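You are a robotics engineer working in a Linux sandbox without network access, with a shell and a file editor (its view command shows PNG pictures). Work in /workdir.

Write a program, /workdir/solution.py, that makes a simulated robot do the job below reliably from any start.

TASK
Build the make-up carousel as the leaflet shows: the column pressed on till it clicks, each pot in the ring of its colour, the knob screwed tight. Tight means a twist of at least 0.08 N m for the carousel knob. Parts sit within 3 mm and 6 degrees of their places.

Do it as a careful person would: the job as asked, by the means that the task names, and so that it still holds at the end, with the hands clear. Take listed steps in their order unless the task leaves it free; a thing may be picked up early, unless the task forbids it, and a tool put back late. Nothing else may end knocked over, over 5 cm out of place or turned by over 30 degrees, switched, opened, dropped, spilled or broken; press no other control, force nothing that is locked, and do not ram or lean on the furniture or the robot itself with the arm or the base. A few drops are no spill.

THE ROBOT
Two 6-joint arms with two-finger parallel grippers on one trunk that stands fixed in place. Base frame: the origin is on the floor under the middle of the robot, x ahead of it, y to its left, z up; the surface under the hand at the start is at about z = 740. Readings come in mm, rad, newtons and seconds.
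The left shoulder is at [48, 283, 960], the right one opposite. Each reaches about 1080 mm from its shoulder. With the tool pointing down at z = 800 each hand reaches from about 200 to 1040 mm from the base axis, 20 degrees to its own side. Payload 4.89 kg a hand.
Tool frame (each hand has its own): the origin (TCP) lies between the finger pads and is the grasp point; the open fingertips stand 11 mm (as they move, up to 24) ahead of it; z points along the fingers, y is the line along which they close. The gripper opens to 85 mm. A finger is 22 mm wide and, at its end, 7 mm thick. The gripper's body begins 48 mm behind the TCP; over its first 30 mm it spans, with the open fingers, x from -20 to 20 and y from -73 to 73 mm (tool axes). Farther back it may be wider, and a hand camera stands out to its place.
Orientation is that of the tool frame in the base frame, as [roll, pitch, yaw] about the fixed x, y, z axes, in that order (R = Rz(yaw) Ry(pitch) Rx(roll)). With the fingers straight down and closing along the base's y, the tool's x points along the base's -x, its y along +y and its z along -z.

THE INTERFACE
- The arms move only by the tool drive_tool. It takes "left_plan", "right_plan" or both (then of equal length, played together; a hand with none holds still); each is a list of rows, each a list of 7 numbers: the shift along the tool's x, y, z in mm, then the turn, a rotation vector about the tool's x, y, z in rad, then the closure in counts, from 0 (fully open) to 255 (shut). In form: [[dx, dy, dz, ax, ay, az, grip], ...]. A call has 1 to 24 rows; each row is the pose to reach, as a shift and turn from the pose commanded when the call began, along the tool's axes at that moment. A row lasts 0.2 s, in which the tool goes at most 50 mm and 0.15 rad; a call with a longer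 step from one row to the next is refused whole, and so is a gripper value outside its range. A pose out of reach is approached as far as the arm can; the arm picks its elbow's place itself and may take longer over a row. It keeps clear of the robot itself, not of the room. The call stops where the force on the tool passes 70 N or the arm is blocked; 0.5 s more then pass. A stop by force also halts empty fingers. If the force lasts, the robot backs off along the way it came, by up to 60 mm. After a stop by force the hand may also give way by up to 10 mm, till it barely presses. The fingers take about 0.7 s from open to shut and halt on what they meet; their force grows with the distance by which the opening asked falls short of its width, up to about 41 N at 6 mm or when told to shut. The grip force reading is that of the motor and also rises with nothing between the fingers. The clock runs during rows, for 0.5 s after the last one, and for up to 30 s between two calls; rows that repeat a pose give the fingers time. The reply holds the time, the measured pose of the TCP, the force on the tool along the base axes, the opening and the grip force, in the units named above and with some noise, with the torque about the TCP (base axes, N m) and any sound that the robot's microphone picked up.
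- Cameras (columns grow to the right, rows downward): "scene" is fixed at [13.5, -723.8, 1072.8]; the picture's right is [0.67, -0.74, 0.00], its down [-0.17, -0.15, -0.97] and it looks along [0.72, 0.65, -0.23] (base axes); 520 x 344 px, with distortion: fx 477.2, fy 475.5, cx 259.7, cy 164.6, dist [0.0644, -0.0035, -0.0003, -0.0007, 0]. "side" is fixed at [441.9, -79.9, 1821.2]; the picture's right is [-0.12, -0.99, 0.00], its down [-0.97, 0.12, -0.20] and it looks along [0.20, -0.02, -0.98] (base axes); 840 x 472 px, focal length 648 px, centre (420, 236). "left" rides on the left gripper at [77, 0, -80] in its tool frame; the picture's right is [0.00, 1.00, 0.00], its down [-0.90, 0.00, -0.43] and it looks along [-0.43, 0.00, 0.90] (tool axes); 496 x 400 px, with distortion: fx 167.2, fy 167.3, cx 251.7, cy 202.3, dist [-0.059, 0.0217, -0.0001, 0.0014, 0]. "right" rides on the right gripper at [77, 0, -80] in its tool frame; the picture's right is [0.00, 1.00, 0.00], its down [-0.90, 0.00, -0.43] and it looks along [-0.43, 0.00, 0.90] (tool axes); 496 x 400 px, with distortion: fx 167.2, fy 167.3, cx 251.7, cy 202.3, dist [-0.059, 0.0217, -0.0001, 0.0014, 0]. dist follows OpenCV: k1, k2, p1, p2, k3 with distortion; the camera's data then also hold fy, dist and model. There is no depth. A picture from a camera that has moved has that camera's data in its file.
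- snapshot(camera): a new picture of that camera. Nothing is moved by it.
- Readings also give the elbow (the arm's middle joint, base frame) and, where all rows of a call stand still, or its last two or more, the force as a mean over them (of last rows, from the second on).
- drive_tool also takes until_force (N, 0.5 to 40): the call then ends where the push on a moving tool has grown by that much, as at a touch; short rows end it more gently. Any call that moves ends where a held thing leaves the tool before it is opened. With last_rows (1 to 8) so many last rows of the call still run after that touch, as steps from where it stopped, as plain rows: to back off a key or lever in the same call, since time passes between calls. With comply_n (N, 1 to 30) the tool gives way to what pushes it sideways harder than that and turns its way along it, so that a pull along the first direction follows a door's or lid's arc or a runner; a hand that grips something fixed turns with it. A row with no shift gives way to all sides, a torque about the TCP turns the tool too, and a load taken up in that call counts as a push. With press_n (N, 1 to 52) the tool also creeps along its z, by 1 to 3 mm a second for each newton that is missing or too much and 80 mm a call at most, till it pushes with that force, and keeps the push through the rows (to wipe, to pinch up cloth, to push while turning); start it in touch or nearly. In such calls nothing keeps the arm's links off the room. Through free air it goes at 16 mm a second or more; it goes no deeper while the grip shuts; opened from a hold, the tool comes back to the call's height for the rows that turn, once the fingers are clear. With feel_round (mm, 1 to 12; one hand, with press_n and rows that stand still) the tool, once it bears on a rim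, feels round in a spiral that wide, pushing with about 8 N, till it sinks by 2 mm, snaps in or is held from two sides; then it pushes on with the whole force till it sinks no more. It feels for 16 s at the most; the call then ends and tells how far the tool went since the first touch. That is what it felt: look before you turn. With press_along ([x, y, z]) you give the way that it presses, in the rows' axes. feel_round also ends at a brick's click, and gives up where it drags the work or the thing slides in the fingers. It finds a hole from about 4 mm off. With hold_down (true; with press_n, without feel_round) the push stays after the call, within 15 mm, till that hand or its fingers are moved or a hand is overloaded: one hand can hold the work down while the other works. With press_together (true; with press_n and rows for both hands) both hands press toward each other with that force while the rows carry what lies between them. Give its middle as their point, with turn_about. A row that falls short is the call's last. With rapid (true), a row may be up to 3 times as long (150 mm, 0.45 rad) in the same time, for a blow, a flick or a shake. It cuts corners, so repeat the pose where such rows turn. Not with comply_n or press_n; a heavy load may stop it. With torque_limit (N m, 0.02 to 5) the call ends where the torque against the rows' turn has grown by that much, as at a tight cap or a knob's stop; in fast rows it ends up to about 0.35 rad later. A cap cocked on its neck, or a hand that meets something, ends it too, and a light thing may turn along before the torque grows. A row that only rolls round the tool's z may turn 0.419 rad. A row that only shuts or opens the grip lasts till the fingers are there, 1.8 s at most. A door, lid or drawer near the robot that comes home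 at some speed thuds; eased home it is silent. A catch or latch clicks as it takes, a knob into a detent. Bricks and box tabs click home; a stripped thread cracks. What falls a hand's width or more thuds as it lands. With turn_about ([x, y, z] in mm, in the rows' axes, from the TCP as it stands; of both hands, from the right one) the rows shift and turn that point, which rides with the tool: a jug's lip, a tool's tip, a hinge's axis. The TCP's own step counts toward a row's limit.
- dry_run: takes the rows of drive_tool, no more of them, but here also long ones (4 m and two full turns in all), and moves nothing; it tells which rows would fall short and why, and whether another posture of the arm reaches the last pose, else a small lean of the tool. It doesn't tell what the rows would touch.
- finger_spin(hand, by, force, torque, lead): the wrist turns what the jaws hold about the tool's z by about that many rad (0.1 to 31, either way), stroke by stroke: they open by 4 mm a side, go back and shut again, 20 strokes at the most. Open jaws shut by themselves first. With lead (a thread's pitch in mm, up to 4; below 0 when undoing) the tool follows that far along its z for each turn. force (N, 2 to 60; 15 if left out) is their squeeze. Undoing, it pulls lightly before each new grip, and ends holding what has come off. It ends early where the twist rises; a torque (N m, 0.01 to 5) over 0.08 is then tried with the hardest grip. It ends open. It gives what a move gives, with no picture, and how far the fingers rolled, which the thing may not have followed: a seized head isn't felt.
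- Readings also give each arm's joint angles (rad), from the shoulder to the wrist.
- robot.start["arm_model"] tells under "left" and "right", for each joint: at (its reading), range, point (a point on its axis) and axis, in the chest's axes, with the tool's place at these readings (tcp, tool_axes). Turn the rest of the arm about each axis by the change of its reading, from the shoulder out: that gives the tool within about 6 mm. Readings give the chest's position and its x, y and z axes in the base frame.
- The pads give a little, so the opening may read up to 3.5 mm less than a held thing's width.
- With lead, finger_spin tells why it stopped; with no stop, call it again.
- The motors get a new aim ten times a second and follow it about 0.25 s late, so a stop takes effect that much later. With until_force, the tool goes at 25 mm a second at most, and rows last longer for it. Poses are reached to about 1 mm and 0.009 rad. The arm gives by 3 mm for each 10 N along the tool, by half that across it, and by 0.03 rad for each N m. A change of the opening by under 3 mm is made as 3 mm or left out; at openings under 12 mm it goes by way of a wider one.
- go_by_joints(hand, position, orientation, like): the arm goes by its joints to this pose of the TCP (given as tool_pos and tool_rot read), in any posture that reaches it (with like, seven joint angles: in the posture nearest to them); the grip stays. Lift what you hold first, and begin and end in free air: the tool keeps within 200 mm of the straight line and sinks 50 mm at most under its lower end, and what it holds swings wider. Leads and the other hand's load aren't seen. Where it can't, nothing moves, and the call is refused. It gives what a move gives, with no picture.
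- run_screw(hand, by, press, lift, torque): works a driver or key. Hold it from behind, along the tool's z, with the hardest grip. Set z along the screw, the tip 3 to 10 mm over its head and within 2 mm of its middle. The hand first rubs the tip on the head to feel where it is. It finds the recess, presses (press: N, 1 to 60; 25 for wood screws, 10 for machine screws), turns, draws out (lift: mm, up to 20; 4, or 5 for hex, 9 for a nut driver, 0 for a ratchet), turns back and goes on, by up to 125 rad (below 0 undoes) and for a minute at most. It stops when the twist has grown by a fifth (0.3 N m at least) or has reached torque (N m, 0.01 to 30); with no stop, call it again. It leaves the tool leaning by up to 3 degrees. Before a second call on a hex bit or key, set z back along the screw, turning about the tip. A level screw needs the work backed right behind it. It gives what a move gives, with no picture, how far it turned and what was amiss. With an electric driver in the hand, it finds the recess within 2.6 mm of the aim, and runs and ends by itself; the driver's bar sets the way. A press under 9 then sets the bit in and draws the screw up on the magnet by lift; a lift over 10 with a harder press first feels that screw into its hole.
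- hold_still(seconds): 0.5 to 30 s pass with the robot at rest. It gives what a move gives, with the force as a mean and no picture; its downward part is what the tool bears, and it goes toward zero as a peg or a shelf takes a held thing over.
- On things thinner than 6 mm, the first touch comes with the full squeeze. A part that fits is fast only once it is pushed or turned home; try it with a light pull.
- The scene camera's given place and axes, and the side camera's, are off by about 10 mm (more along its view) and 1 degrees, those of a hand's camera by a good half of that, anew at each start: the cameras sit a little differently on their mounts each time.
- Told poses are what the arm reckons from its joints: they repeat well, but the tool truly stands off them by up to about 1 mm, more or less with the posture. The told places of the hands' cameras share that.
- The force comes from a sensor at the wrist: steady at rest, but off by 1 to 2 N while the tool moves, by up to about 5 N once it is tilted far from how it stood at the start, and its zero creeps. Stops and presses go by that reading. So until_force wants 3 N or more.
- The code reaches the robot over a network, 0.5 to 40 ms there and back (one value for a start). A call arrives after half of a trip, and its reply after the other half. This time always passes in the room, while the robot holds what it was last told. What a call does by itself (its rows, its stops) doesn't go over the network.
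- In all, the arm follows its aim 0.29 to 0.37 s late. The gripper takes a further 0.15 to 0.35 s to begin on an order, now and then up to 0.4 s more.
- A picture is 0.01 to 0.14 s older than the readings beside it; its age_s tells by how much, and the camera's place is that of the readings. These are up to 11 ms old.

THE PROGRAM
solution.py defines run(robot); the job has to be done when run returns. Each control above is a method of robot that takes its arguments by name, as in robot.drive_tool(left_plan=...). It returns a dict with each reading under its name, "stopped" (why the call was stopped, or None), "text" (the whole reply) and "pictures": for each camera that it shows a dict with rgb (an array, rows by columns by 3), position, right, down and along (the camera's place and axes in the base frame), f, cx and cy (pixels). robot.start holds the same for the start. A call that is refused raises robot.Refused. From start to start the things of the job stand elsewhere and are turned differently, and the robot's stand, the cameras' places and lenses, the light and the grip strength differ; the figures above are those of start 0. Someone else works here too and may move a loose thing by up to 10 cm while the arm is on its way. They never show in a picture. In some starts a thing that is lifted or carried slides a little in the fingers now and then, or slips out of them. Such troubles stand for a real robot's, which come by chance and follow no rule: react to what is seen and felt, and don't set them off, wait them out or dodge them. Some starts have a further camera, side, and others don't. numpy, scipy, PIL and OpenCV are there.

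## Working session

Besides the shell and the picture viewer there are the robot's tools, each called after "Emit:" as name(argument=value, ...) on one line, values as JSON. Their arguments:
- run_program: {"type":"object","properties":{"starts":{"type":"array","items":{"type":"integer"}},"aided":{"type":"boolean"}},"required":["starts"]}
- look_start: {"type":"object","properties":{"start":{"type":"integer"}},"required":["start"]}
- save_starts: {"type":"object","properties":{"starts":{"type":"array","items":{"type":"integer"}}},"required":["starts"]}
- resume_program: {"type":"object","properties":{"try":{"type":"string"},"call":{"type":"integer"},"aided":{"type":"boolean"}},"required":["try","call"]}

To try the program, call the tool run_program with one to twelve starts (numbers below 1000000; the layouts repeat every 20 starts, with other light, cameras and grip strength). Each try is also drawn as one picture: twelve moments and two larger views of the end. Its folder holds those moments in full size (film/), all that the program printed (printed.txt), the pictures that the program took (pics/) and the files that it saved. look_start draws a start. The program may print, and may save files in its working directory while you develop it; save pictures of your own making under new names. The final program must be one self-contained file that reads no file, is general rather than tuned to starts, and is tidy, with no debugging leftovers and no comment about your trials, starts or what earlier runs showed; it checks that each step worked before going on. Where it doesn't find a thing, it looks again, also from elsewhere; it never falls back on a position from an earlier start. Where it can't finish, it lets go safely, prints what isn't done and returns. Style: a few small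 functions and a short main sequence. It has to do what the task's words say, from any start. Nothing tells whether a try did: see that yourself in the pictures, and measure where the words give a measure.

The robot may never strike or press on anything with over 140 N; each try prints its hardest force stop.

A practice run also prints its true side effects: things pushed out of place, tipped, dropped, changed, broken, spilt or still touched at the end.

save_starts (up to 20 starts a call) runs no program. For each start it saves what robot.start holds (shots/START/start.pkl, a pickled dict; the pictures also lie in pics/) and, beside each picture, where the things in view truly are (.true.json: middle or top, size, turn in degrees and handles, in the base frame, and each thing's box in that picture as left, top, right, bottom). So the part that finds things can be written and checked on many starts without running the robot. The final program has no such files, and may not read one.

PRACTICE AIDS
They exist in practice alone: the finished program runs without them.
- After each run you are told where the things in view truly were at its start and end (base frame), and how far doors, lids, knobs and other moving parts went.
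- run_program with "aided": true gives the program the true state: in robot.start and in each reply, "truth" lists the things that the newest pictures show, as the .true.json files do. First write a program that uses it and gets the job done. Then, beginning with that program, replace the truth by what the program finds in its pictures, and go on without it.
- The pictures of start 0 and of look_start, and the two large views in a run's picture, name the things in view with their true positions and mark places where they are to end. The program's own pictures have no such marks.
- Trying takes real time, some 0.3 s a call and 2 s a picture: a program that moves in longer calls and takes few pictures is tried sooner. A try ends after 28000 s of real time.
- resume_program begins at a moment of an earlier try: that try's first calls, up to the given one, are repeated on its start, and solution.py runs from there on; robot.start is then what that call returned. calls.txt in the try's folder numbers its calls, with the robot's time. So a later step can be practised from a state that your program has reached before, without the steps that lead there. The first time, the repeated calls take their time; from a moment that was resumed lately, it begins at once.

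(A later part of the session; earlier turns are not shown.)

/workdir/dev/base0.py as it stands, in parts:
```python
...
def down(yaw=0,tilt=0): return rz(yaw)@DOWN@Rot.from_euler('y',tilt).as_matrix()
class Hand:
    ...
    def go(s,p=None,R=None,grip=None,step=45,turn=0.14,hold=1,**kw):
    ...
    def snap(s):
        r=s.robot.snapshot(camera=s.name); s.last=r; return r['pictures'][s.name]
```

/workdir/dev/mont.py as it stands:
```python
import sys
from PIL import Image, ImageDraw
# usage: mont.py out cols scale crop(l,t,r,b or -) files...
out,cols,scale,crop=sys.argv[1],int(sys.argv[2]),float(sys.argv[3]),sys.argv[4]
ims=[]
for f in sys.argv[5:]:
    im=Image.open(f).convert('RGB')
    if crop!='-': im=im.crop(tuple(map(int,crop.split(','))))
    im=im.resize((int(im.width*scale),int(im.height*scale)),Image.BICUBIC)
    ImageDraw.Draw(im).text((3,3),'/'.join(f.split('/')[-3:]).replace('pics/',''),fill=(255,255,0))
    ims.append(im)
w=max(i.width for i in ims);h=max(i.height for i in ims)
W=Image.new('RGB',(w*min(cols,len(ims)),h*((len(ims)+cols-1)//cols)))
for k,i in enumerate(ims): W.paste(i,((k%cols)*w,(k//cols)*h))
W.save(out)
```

View /workdir/va.png

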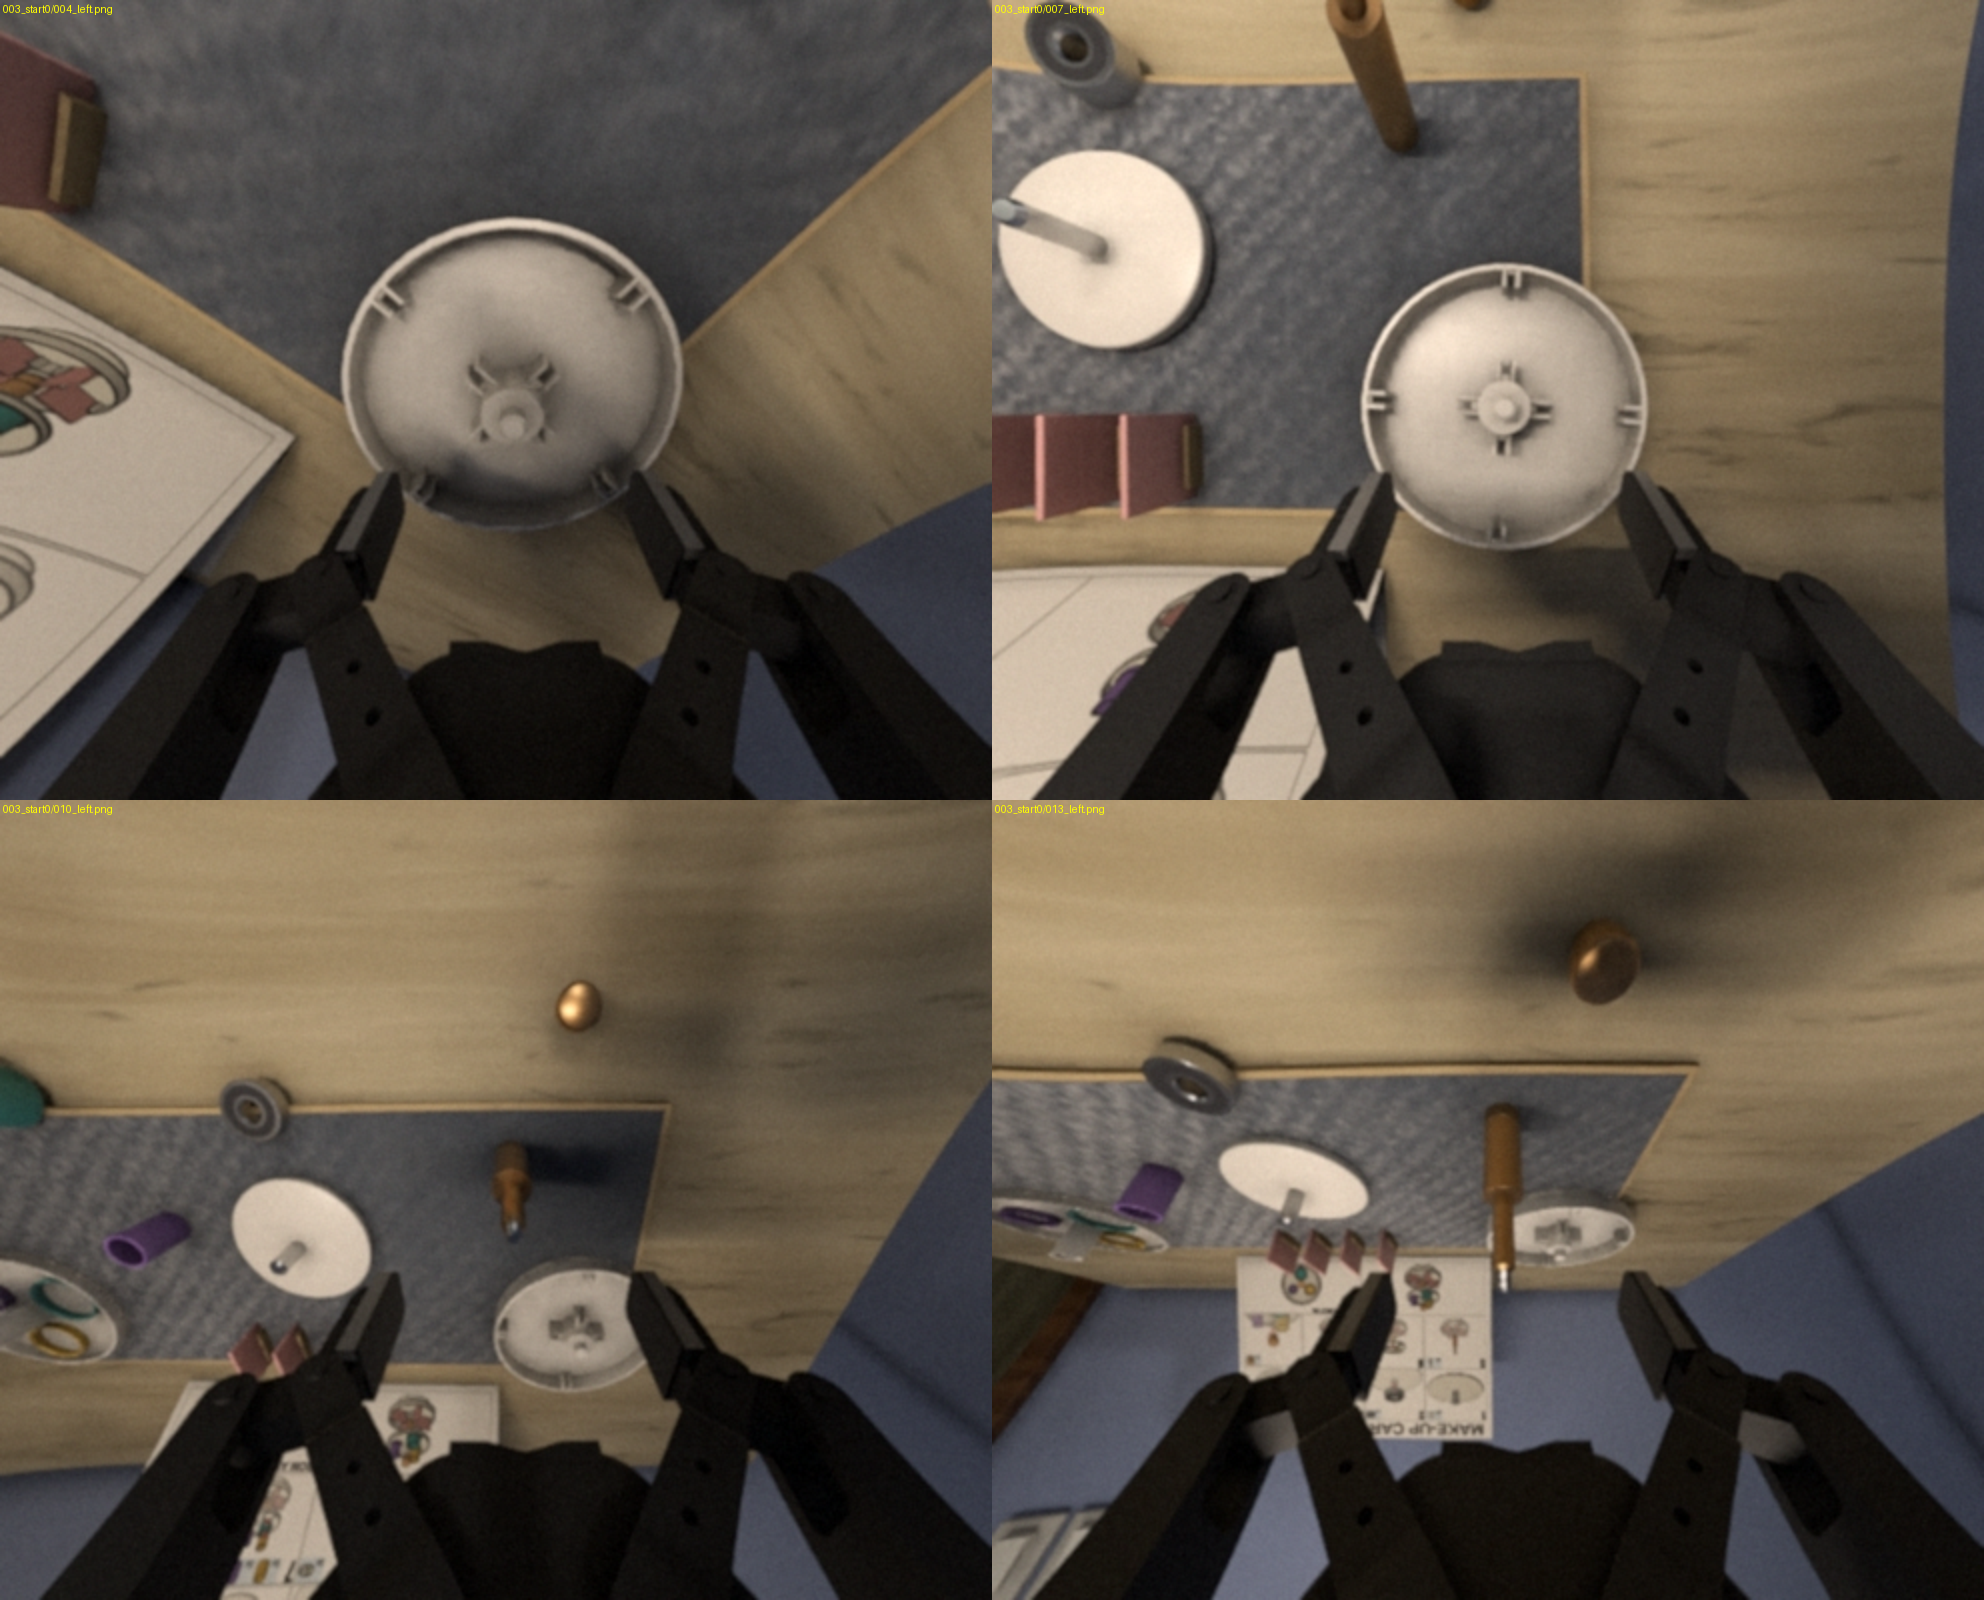

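View /workdir/vb.png

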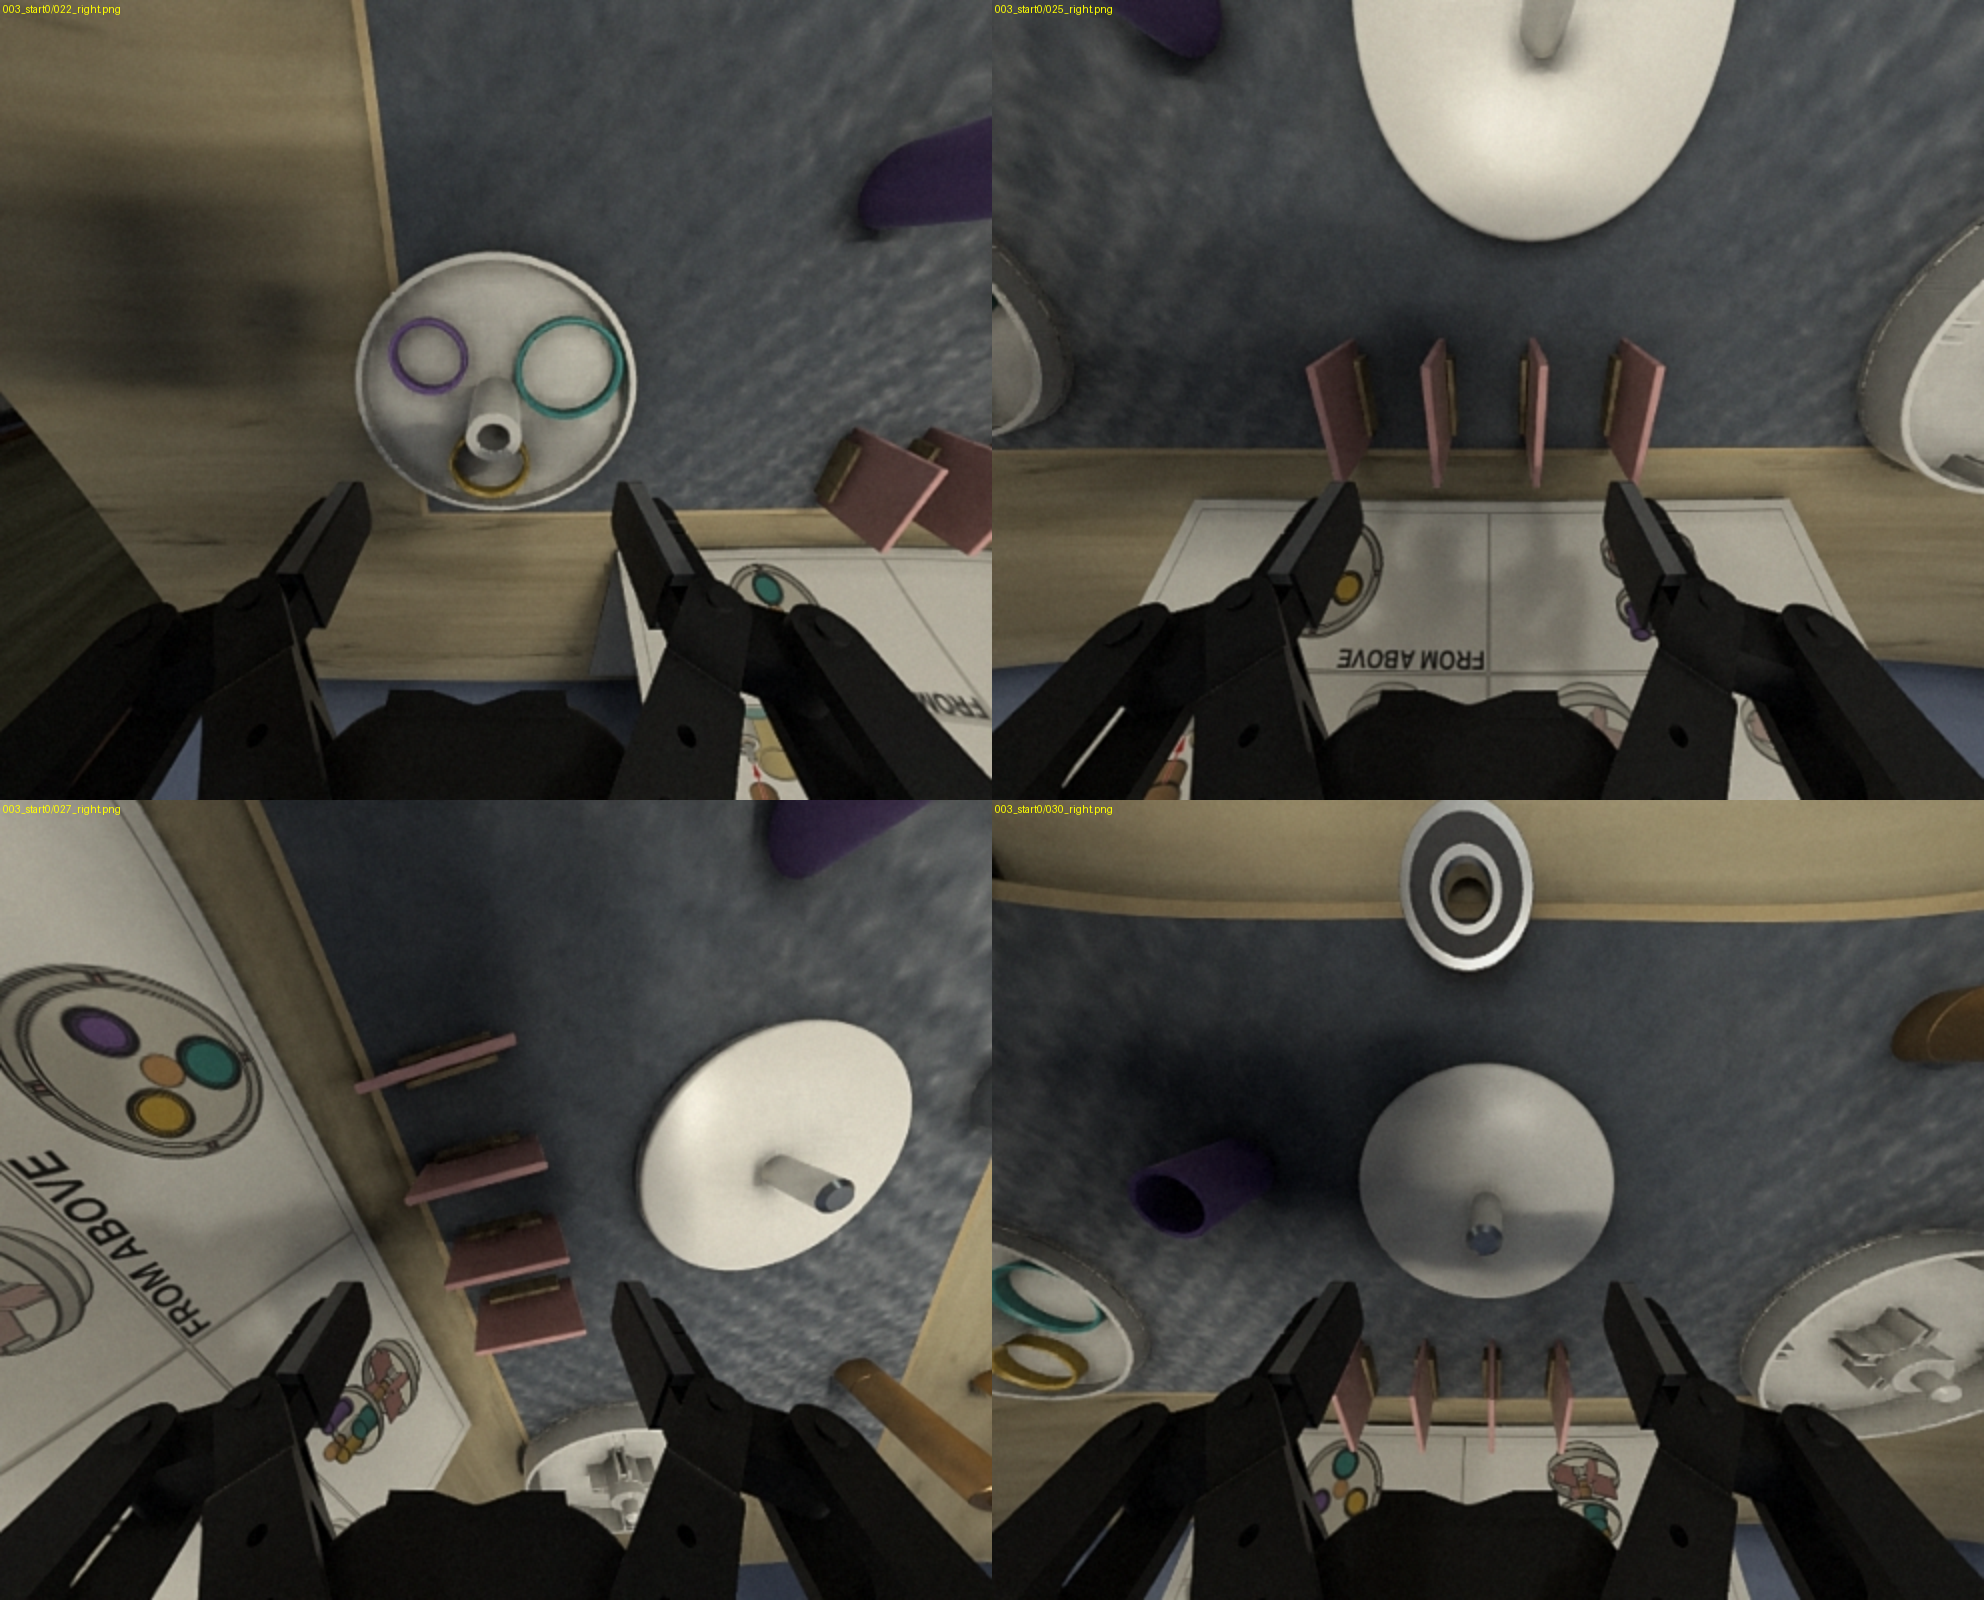

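View /workdir/vc.png

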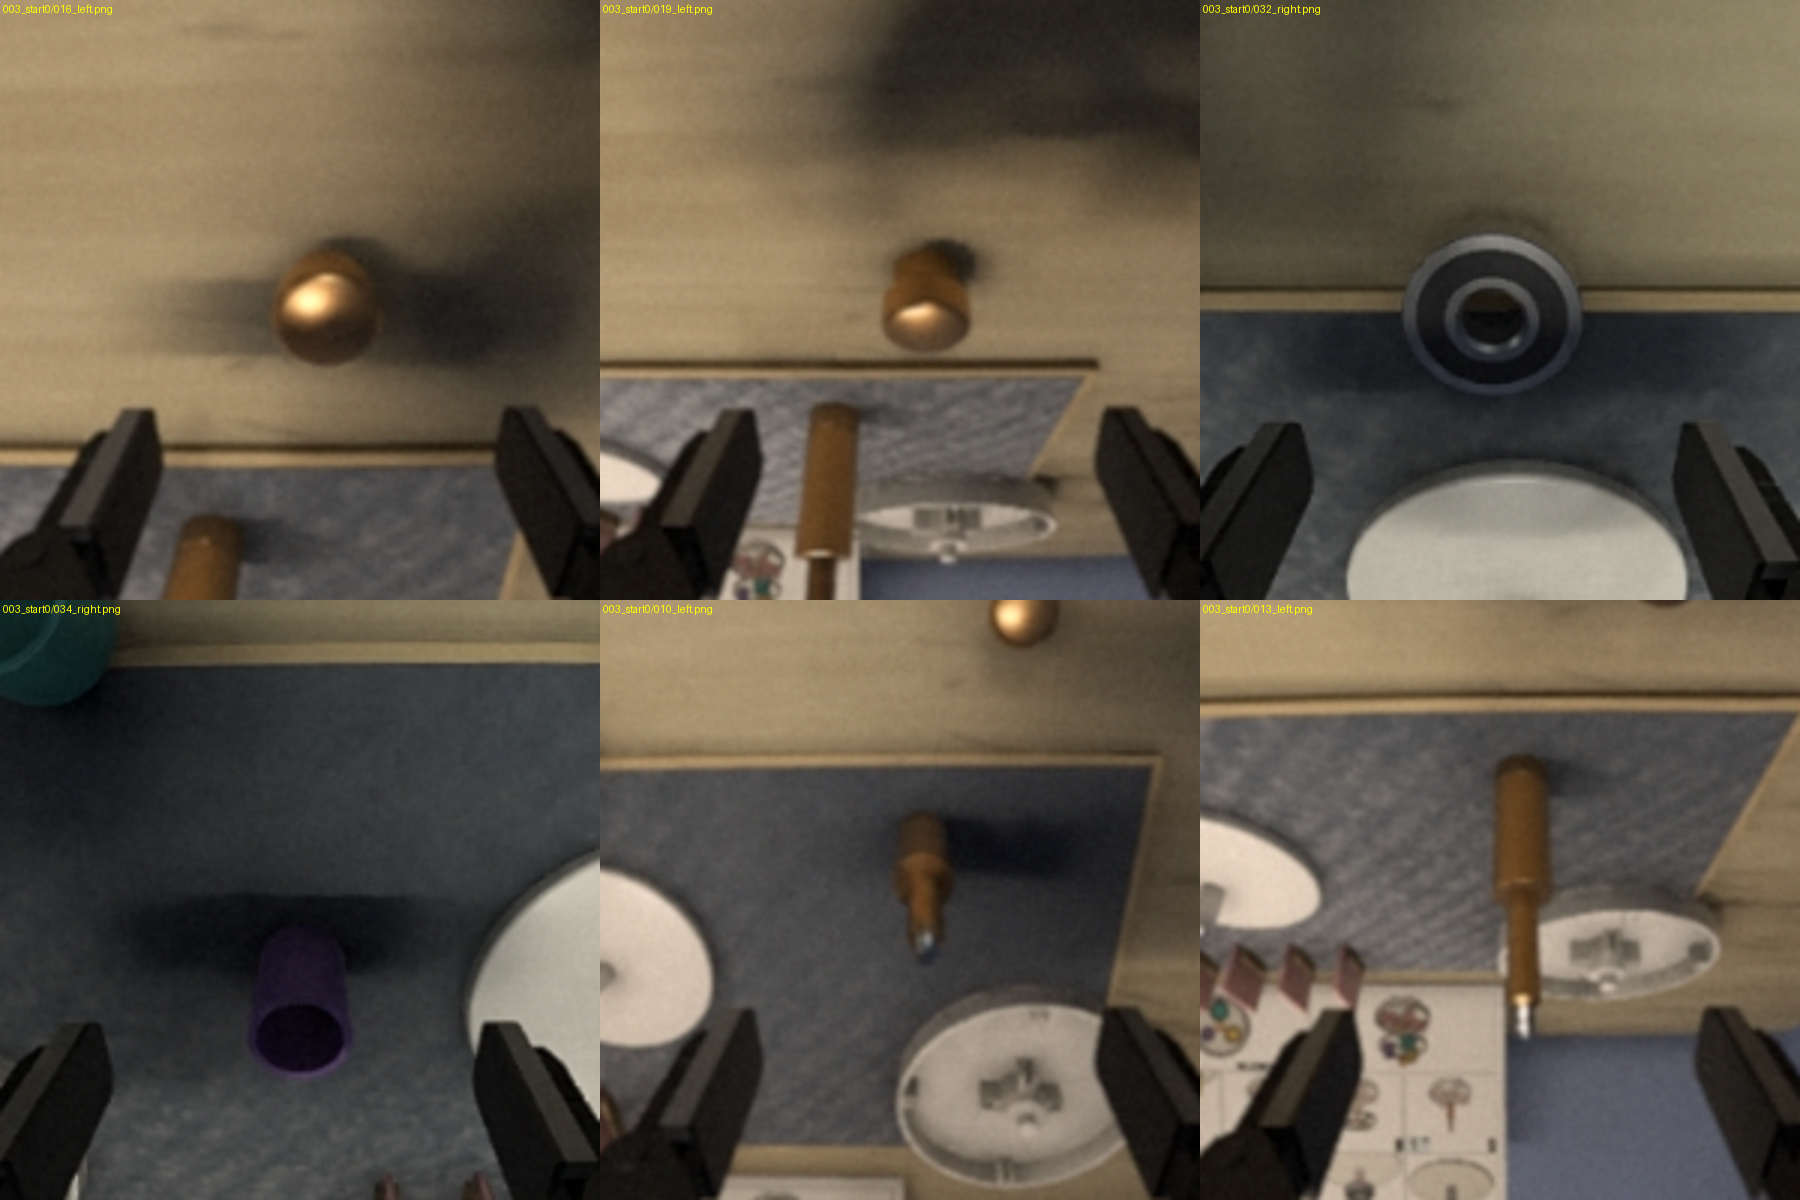

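```bash
cd /workdir; python3 - <<'E'
from PIL import Image
a=Image.open('runs/003_start0/pics/038_right.png').rotate(180).crop((60,90,440,340)).resize((1140,750),Image.BICUBIC)
b=Image.open('shots/3/pics/000_side.png').crop((170,0,480,200)).resize((1240,800),Image.BICUBIC)
W=Image.new('RGB',(1240,1550)); W.paste(a,(0,0)); W.paste(b,(0,750)); W.save('v.png')
E
```

```text
(no output)
```

View /workdir/v.png

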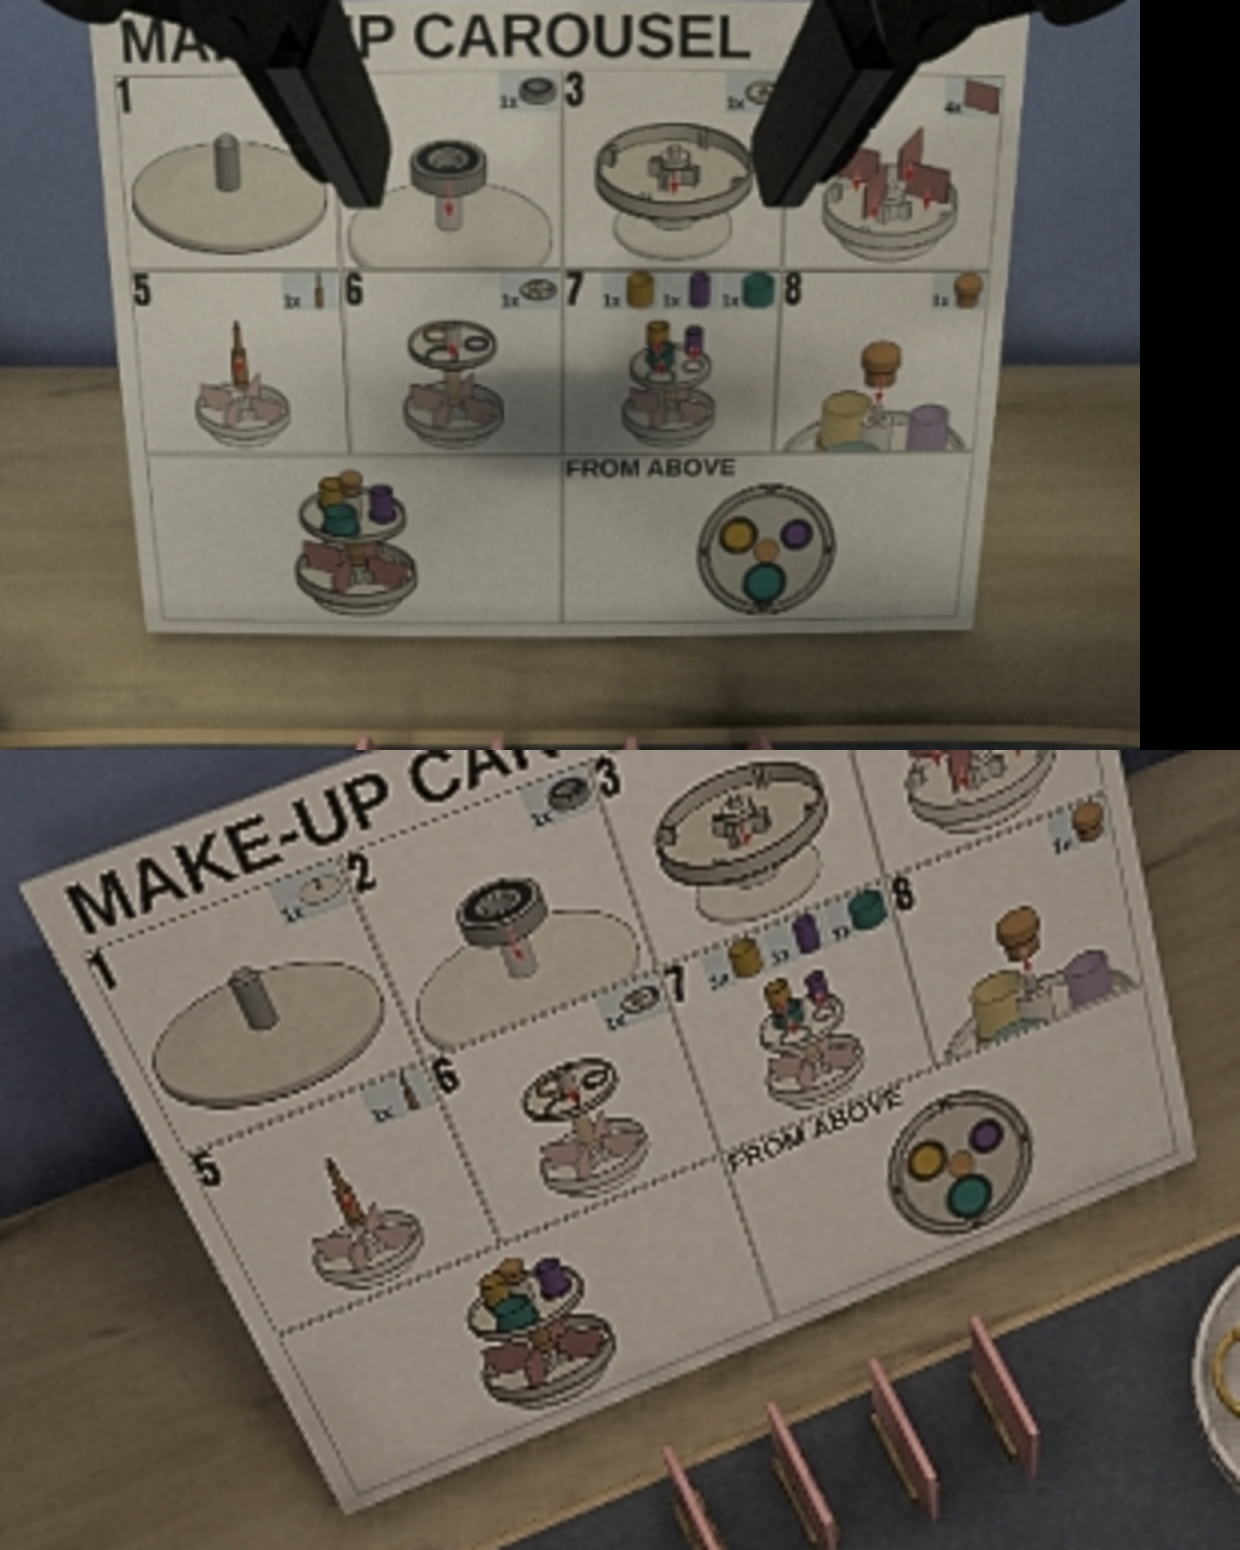

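View /workdir/runs/003_start0/film.png

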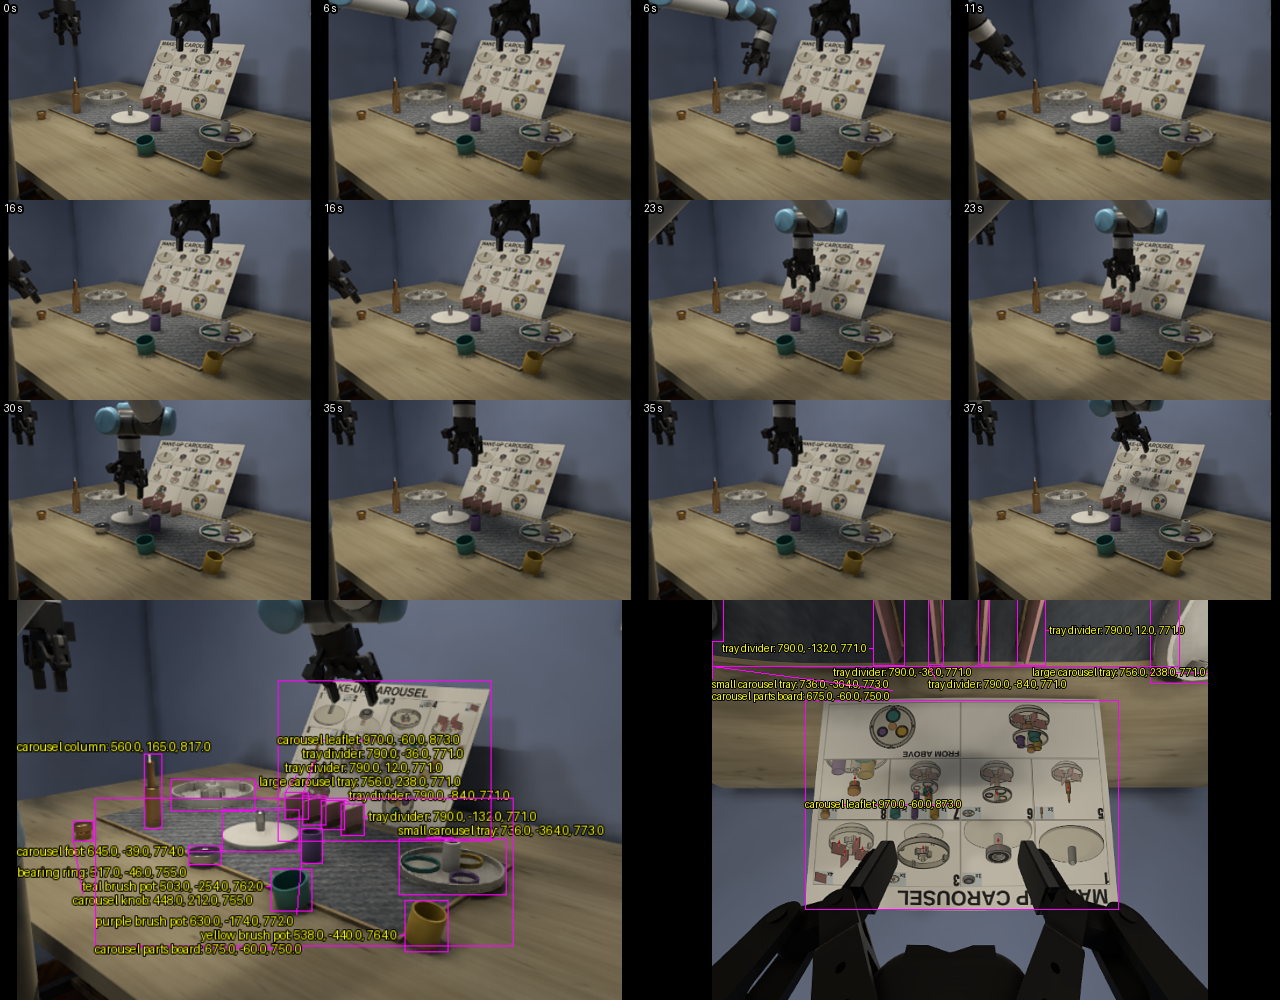

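```bash
cd /workdir; python3 - <<'E'
from PIL import Image
import glob,pickle,cv2,numpy as np
for f in sorted(glob.glob('runs/003_start0/film/*')): print(f, Image.open(f).size if f.endswith(('png','jpg')) else '')
for s in range(20):
    st=pickle.load(open(f'shots/{s}/start.pkl','rb'))
    o=[]
    for c in('left','right'):
        p=st['pictures'][c]; g=cv2.cvtColor(p['rgb'],cv2.COLOR_RGB2GRAY).astype(np.float32)
        gs=cv2.GaussianBlur(g,(0,0),0.6)
        m=np.hypot(cv2.Sobel(gs,cv2.CV_32F,1,0),cv2.Sobel(gs,cv2.CV_32F,0,1))/8
        n=np.median(np.abs(g-cv2.GaussianBlur(g,(0,0),1.5)))*1.48
        from scipy.spatial.transform import Rotation as Rot
        R=Rot.from_euler('xyz',st[c+'_tool_rot']).as_matrix()
        o.append(f"{p['rgb'].shape[:2]} f{p['f']:.0f} c({p['cx']:.0f},{p['cy']:.0f}) k1 {p['dist'][0]:.3f} mean {g.mean():.0f} grad {np.percentile(m,99.7):.0f} noise {n:.1f} {np.round(R.T@(p['position']-st[c+'_tool_pos']))} {np.round(R.T@p['along'],2)}")
    print(s,' | '.join(o))
E
cat dev/base0.py > solution.py; cat >> solution.py <<'E'
def run(robot):
    L,Rr=Hand(robot,'left'),Hand(robot,'right')
    def look(h,pt,dist,yaw=0,tilt=0,up=False):
        R=down(yaw,tilt)
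        along=R@np.array([-0.43,0,0.903]); cam=np.array(pt)-along*dist
        p=cam-R@np.array([77,0,-80.])
        if up:
            h.go(h.p+[0,0,max(0,940-h.p[2])]); h.go([p[0],p[1],h.p[2]],R)
        r=h.go(p,R,hold=2)
        print('go',r['stopped'],h.p,p)
        h.snap()
    L.go((450,500,1050),down())
    for k,(yaw,tilt,d) in enumerate([(0,0,170),(0,0.44,260),(-0.8,0.2,200),(-1.57,0,170),(-2.2,0.1,220),(0,-0.4,200),(0.8,0,190),(1.57,0.3,200),(2.2,0,170)]):
        look(Rr,(645,-39,760),d,yaw,tilt,k==0)
    for k,(yaw,tilt,d) in enumerate([(0,0.44,135),(0,0,135),(0,-0.5,170),(0.75,0,135),(0.75,-0.6,180),(1.57,0.2,135)]):
        look(Rr,(756,238,775),d,yaw,tilt,k==0)
    for k,(yaw,tilt,d) in enumerate([(0,-0.7,200),(0.7,-0.8,190),(0,0,230)]):
        look(Rr,(560,165,820),d,yaw,tilt,k==0)
    for k,(yaw,tilt,d) in enumerate([(0.7,-0.8,175),(0.7,0,130)]):
        look(Rr,(448,212,760),d,yaw,tilt,k==0)
    for k,(yaw,tilt,d) in enumerate([(0,0.44,140),(0,0,140),(0,-0.6,185),(1,0,140),(-1,-0.3,160)]):
        look(Rr,(736,-364,770),d,yaw,tilt,k==0)
    Rr.go((600,-400,1000),down())
E
```

```text
runs/003_start0/film/00_0s.png (640, 400)
runs/003_start0/film/01_6s.png (640, 400)
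runs/003_start0/film/02_6s.png (640, 400)
runs/003_start0/film/03_11s.png (640, 400)
runs/003_start0/film/04_16s.png (640, 400)
runs/003_start0/film/05_16s.png (640, 400)
runs/003_start0/film/06_23s.png (640, 400)
runs/003_start0/film/07_23s.png (640, 400)
runs/003_start0/film/08_30s.png (640, 400)
runs/003_start0/film/09_35s.png (640, 400)
runs/003_start0/film/10_35s.png (640, 400)
runs/003_start0/film/11_37s.png (640, 400)
0 (400, 496) f167 c(252,202) k1 -0.059 mean 80 grad 41 noise 1.8 [ 77.  -1. -79.] [-0.43 -0.    0.9 ] | (400, 496) f167 c(252,202) k1 -0.059 mean 76 grad 51 noise 1.9 [ 77.  -1. -80.] [-0.43 -0.    0.9 ]
1 (400, 496) f167 c(252,202) k1 -0.059 mean 85 grad 41 noise 1.4 [ 77.   0. -79.] [-0.43  0.    0.9 ] | (400, 496) f167 c(252,202) k1 -0.059 mean 64 grad 42 noise 1.5 [ 78.   0. -80.] [-0.43  0.    0.9 ]
2 (400, 496) f167 c(252,202) k1 -0.059 mean 55 grad 30 noise 1.5 [ 76.  -0. -80.] [-0.43 -0.    0.9 ] | (400, 496) f167 c(252,202) k1 -0.059 mean 72 grad 48 noise 1.9 [ 77.   0. -80.] [-0.43 -0.    0.9 ]
3 (400, 496) f167 c(252,202) k1 -0.059 mean 64 grad 49 noise 1.3 [ 77.  -1. -80.] [-0.43  0.    0.9 ] | (400, 496) f167 c(252,202) k1 -0.059 mean 64 grad 35 noise 1.5 [ 77.  -1. -80.] [-0.43  0.    0.9 ]
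4 (400, 496) f167 c(252,202) k1 -0.059 mean 69 grad 50 noise 1.7 [ 77.  -0. -80.] [-0.43  0.    0.9 ] | (400, 496) f167 c(252,202) k1 -0.059 mean 57 grad 31 noise 2.4 [ 77.  -1. -79.] [-0.43  0.    0.9 ]
5 (400, 496) f167 c(252,202) k1 -0.059 mean 66 grad 28 noise 1.8 [ 77.  -1. -79.] [-0.43 -0.    0.9 ] | (400, 496) f167 c(252,202) k1 -0.059 mean 63 grad 36 noise 2.6 [ 78.  -1. -80.] [-0.43 -0.    0.9 ]
6 (400, 496) f167 c(252,202) k1 -0.059 mean 59 grad 36 noise 1.9 [ 77.  -0. -80.] [-0.43  0.    0.9 ] | (400, 496) f167 c(252,202) k1 -0.059 mean 64 grad 37 noise 1.5 [ 77.  -0. -79.] [-0.43  0.    0.9 ]
7 (400, 496) f167 c(252,202) k1 -0.059 mean 86 grad 53 noise 1.3 [ 77.  -1. -79.] [-0.43  0.    0.9 ] | (400, 496) f167 c(252,202) k1 -0.059 mean 60 grad 45 noise 1.5 [ 77.  -1. -80.] [-0.43  0.    0.9 ]
8 (400, 496) f167 c(252,202) k1 -0.059 mean 66 grad 50 noise 1.2 [ 78.   0. -80.] [-0.43  0.    0.9 ] | (400, 496) f167 c(252,202) k1 -0.059 mean 71 grad 40 noise 2.5 [ 77.   0. -80.] [-0.43  0.    0.9 ]
9 (400, 496) f167 c(252,202) k1 -0.059 mean 86 grad 42 noise 1.6 [ 77.   1. -79.] [-0.43 -0.    0.9 ] | (400, 496) f167 c(252,202) k1 -0.059 mean 75 grad 45 noise 2.3 [ 77.  -0. -80.] [-0.43  0.    0.9 ]
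10 (400, 496) f167 c(252,202) k1 -0.059 mean 79 grad 48 noise 2.0 [ 77.   1. -80.] [-0.43 -0.    0.9 ] | (400, 496) f167 c(252,202) k1 -0.059 mean 77 grad 43 noise 1.8 [ 77.   0. -80.] [-0.43 -0.    0.9 ]
11 (400, 496) f167 c(252,202) k1 -0.059 mean 61 grad 38 noise 1.2 [ 78.  -0. -80.] [-0.43  0.    0.9 ] | (400, 496) f167 c(252,202) k1 -0.059 mean 66 grad 43 noise 2.0 [ 77.   0. -80.] [-0.43 -0.    0.9 ]
12 (400, 496) f167 c(252,202) k1 -0.059 mean 67 grad 45 noise 1.3 [ 77.   1. -79.] [-0.43 -0.    0.9 ] | (400, 496) f167 c(252,202) k1 -0.059 mean 63 grad 44 noise 2.0 [ 77.   1. -80.] [-0.43 -0.    0.9 ]
13 (400, 496) f167 c(252,202) k1 -0.059 mean 89 grad 61 noise 2.3 [ 77.  -0. -79.] [-0.43  0.    0.9 ] | (400, 496) f167 c(252,202) k1 -0.059 mean 62 grad 51 noise 2.7 [ 77.  -0. -80.] [-0.43  0.    0.9 ]
14 (400, 496) f167 c(252,202) k1 -0.059 mean 87 grad 40 noise 2.3 [ 77.   0. -80.] [-0.43  0.    0.9 ] | (400, 496) f167 c(252,202) k1 -0.059 mean 78 grad 40 noise 1.5 [ 77.   0. -80.] [-0.43  0.    0.9 ]
15 (400, 496) f167 c(252,202) k1 -0.059 mean 87 grad 50 noise 2.5 [ 77.   1. -79.] [-0.43  0.    0.9 ] | (400, 496) f167 c(252,202) k1 -0.059 mean 67 grad 37 noise 2.2 [ 77.   0. -80.] [-0.43 -0.    0.9 ]
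16 (400, 496) f167 c(252,202) k1 -0.059 mean 65 grad 38 noise 2.0 [ 78.  -0. -80.] [-0.43  0.    0.9 ] | (400, 496) f167 c(252,202) k1 -0.059 mean 61 grad 45 noise 2.5 [ 77.  -0. -80.] [-0.43 -0.    0.9 ]
17 (400, 496) f167 c(252,202) k1 -0.059 mean 56 grad 26 noise 1.5 [ 76.  -1. -79.] [-0.43 -0.    0.9 ] | (400, 496) f167 c(252,202) k1 -0.059 mean 58 grad 35 noise 2.0 [ 77.  -0. -80.] [-0.43 -0.    0.9 ]
18 (400, 496) f167 c(252,202) k1 -0.059 mean 63 grad 35 noise 1.2 [ 77.  -1. -79.] [-0.43 -0.    0.9 ] | (400, 496) f167 c(252,202) k1 -0.059 mean 66 grad 39 noise 2.3 [ 77.  -0. -80.] [-0.43 -0.    0.9 ]
19 (400, 496) f167 c(252,202) k1 -0.059 mean 86 grad 58 noise 2.7 [ 77.   0. -80.] [-0.43  0.    0.9 ] | (400, 496) f167 c(252,202) k1 -0.059 mean 72 grad 45 noise 1.3 [ 77.   0. -80.] [-0.43  0.    0.9 ]
```

Emit:
run_program(starts=[0], aided=true)

```text
start 0: the program ran to its end; ended at 79 s after 62 calls; force stops 0; side effects: none; picture: runs/004_start0/film.png
truly, at the start (base frame, mm): carousel foot middle [645.0, -39.0, 774.0], turned 16.0 degrees; bearing ring middle [517.0, -46.0, 755.0], turned -87.0 degrees; large carousel tray middle [756.0, 238.0, 771.0], turned -94.0 degrees; tray divider middle [790.0, 12.0, 771.0], turned 0.0 degrees; tray divider middle [790.0, -36.0, 771.0], turned 0.0 degrees; tray divider middle [790.0, -84.0, 771.0], turned 0.0 degrees; tray divider middle [790.0, -132.0, 771.0], turned 0.0 degrees; small carousel tray middle [736.0, -364.0, 773.0], turned -156.0 degrees; teal brush pot middle [503.0, -254.0, 762.0], turned 121.0 degrees; purple brush pot middle [630.0, -174.0, 772.0], turned -93.0 degrees; yellow brush pot middle [538.0, -440.0, 764.0], turned 99.0 degrees; carousel column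 middle [560.0, 165.0, 817.0], turned -90.0 degrees; carousel knob middle [448.0, 212.0, 755.0], turned 122.0 degrees; carousel parts board middle [675.0, -60.0, 750.0], turned -90.0 degrees; carousel leaflet middle [970.0, -60.0, 873.0], turned -90.0 degrees
truly, at the end (base frame, mm): carousel foot middle [645.0, -39.0, 774.0], turned 16.0 degrees; bearing ring middle [517.0, -46.0, 755.0], turned -87.0 degrees; large carousel tray middle [756.0, 238.0, 771.0], turned -94.0 degrees; tray divider middle [790.0, 12.0, 771.0], turned 0.0 degrees; tray divider middle [790.0, -36.0, 771.0], turned 0.0 degrees; tray divider middle [790.0, -84.0, 771.0], turned 0.0 degrees; tray divider middle [790.0, -132.0, 771.0], turned 0.0 degrees; small carousel tray middle [736.0, -364.0, 773.0], turned -156.0 degrees; teal brush pot middle [503.0, -254.0, 762.0], turned 121.0 degrees; purple brush pot middle [630.0, -174.0, 772.0], turned -93.0 degrees; yellow brush pot middle [538.0, -440.0, 764.0], turned 99.0 degrees; carousel column middle [560.0, 165.0, 817.0], turned -90.0 degrees; carousel knob middle [448.0, 212.0, 755.0], turned 122.0 degrees; carousel parts board middle [675.0, -60.0, 750.0], turned -90.0 degrees
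go None [648.9 -39.4 833.2] [648.9  -39.   833.51]
go None [679.7 -39.4 915.5] [679.44155252 -39.         914.86015582]
go None [652.4 -45.9 860.7] [652.77910348 -47.00966488 860.38272171]
go None [645.1 -42.9 833.1] [645.00310567 -42.89999876 833.51      ]
go None [648.  -35.  879.8] [648.33435322 -34.41918866 879.82426238]
go None [598.  -38.8 849.4] [597.53496582 -39.         849.15397092]
go None [641.4 -42.1 851.3] [641.72547847 -42.37157363 851.57      ]
go None [644.7 -18.3 859. ] [645.01682742 -17.86870231 858.76653267]
go None [643.1 -35.7 833.7] [642.70484564 -35.84686403 833.51      ]
go None [712.   94.9 936.5] [790.9940373  238.         804.84206558]
go None [717.6 108.8 922.1] [774.95  238.    816.905]
go None [723.7 239.1 842.4] [724.18000065 238.         841.38085373]
go None [752.8 244.7 825.9] [769.86550407 250.9170545  816.905     ]
go None [721.2 206.  842.7] [721.6576532  206.00679129 842.89734467]
go None [741.7 242.4 823.7] [756.0214192  264.89749143 812.30490613]
go None [488.3 165.7 890.6] [488.30812098 165.         891.14516486]
go None [507.  120.6 880.3] [507.25432684 120.57293238 880.42585975]
go None [538.4 165.1 947.6] [538.1  165.   947.69]
go None [406.5 176.8 814.8] [406.12299936 176.72748896 815.61591416]
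go None [464.1 225.8 798. ] [464.13817015 225.5929932  797.39      ]
go None [ 771.3 -364.6  805.1] [ 770.97193791 -364.          804.84278919]
go None [ 752.7 -363.6  816.1] [ 752.8  -364.    816.42]
go None [ 684.6 -364.1  840.6] [ 684.74044366 -364.          840.40975365]
go None [ 745.4 -349.2  816.4] [ 745.07707874 -349.86328746  816.42      ]
go None [ 729.5 -355.1  833.8] [ 729.9370605  -354.55753119  834.02336251]
```

```bash
cd /workdir; P=runs/004_start0/pics; F=($(ls $P/*right.png | tail -n +2)); echo ${F[@]##*/}; python3 dev/mont.py va.png 3 3 138,90,358,290 ${F[@]:11:9}; python3 dev/mont.py vb.png 3 3 138,90,358,290 ${F[@]:20:5} ${F[5]}
```

```text
006_right.png 008_right.png 011_right.png 013_right.png 015_right.png 018_right.png 020_right.png 022_right.png 025_right.png 029_right.png 032_right.png 034_right.png 036_right.png 039_right.png 041_right.png 046_right.png 048_right.png 051_right.png 056_right.png 058_right.png 063_right.png 065_right.png 068_right.png 070_right.png 073_right.png
```

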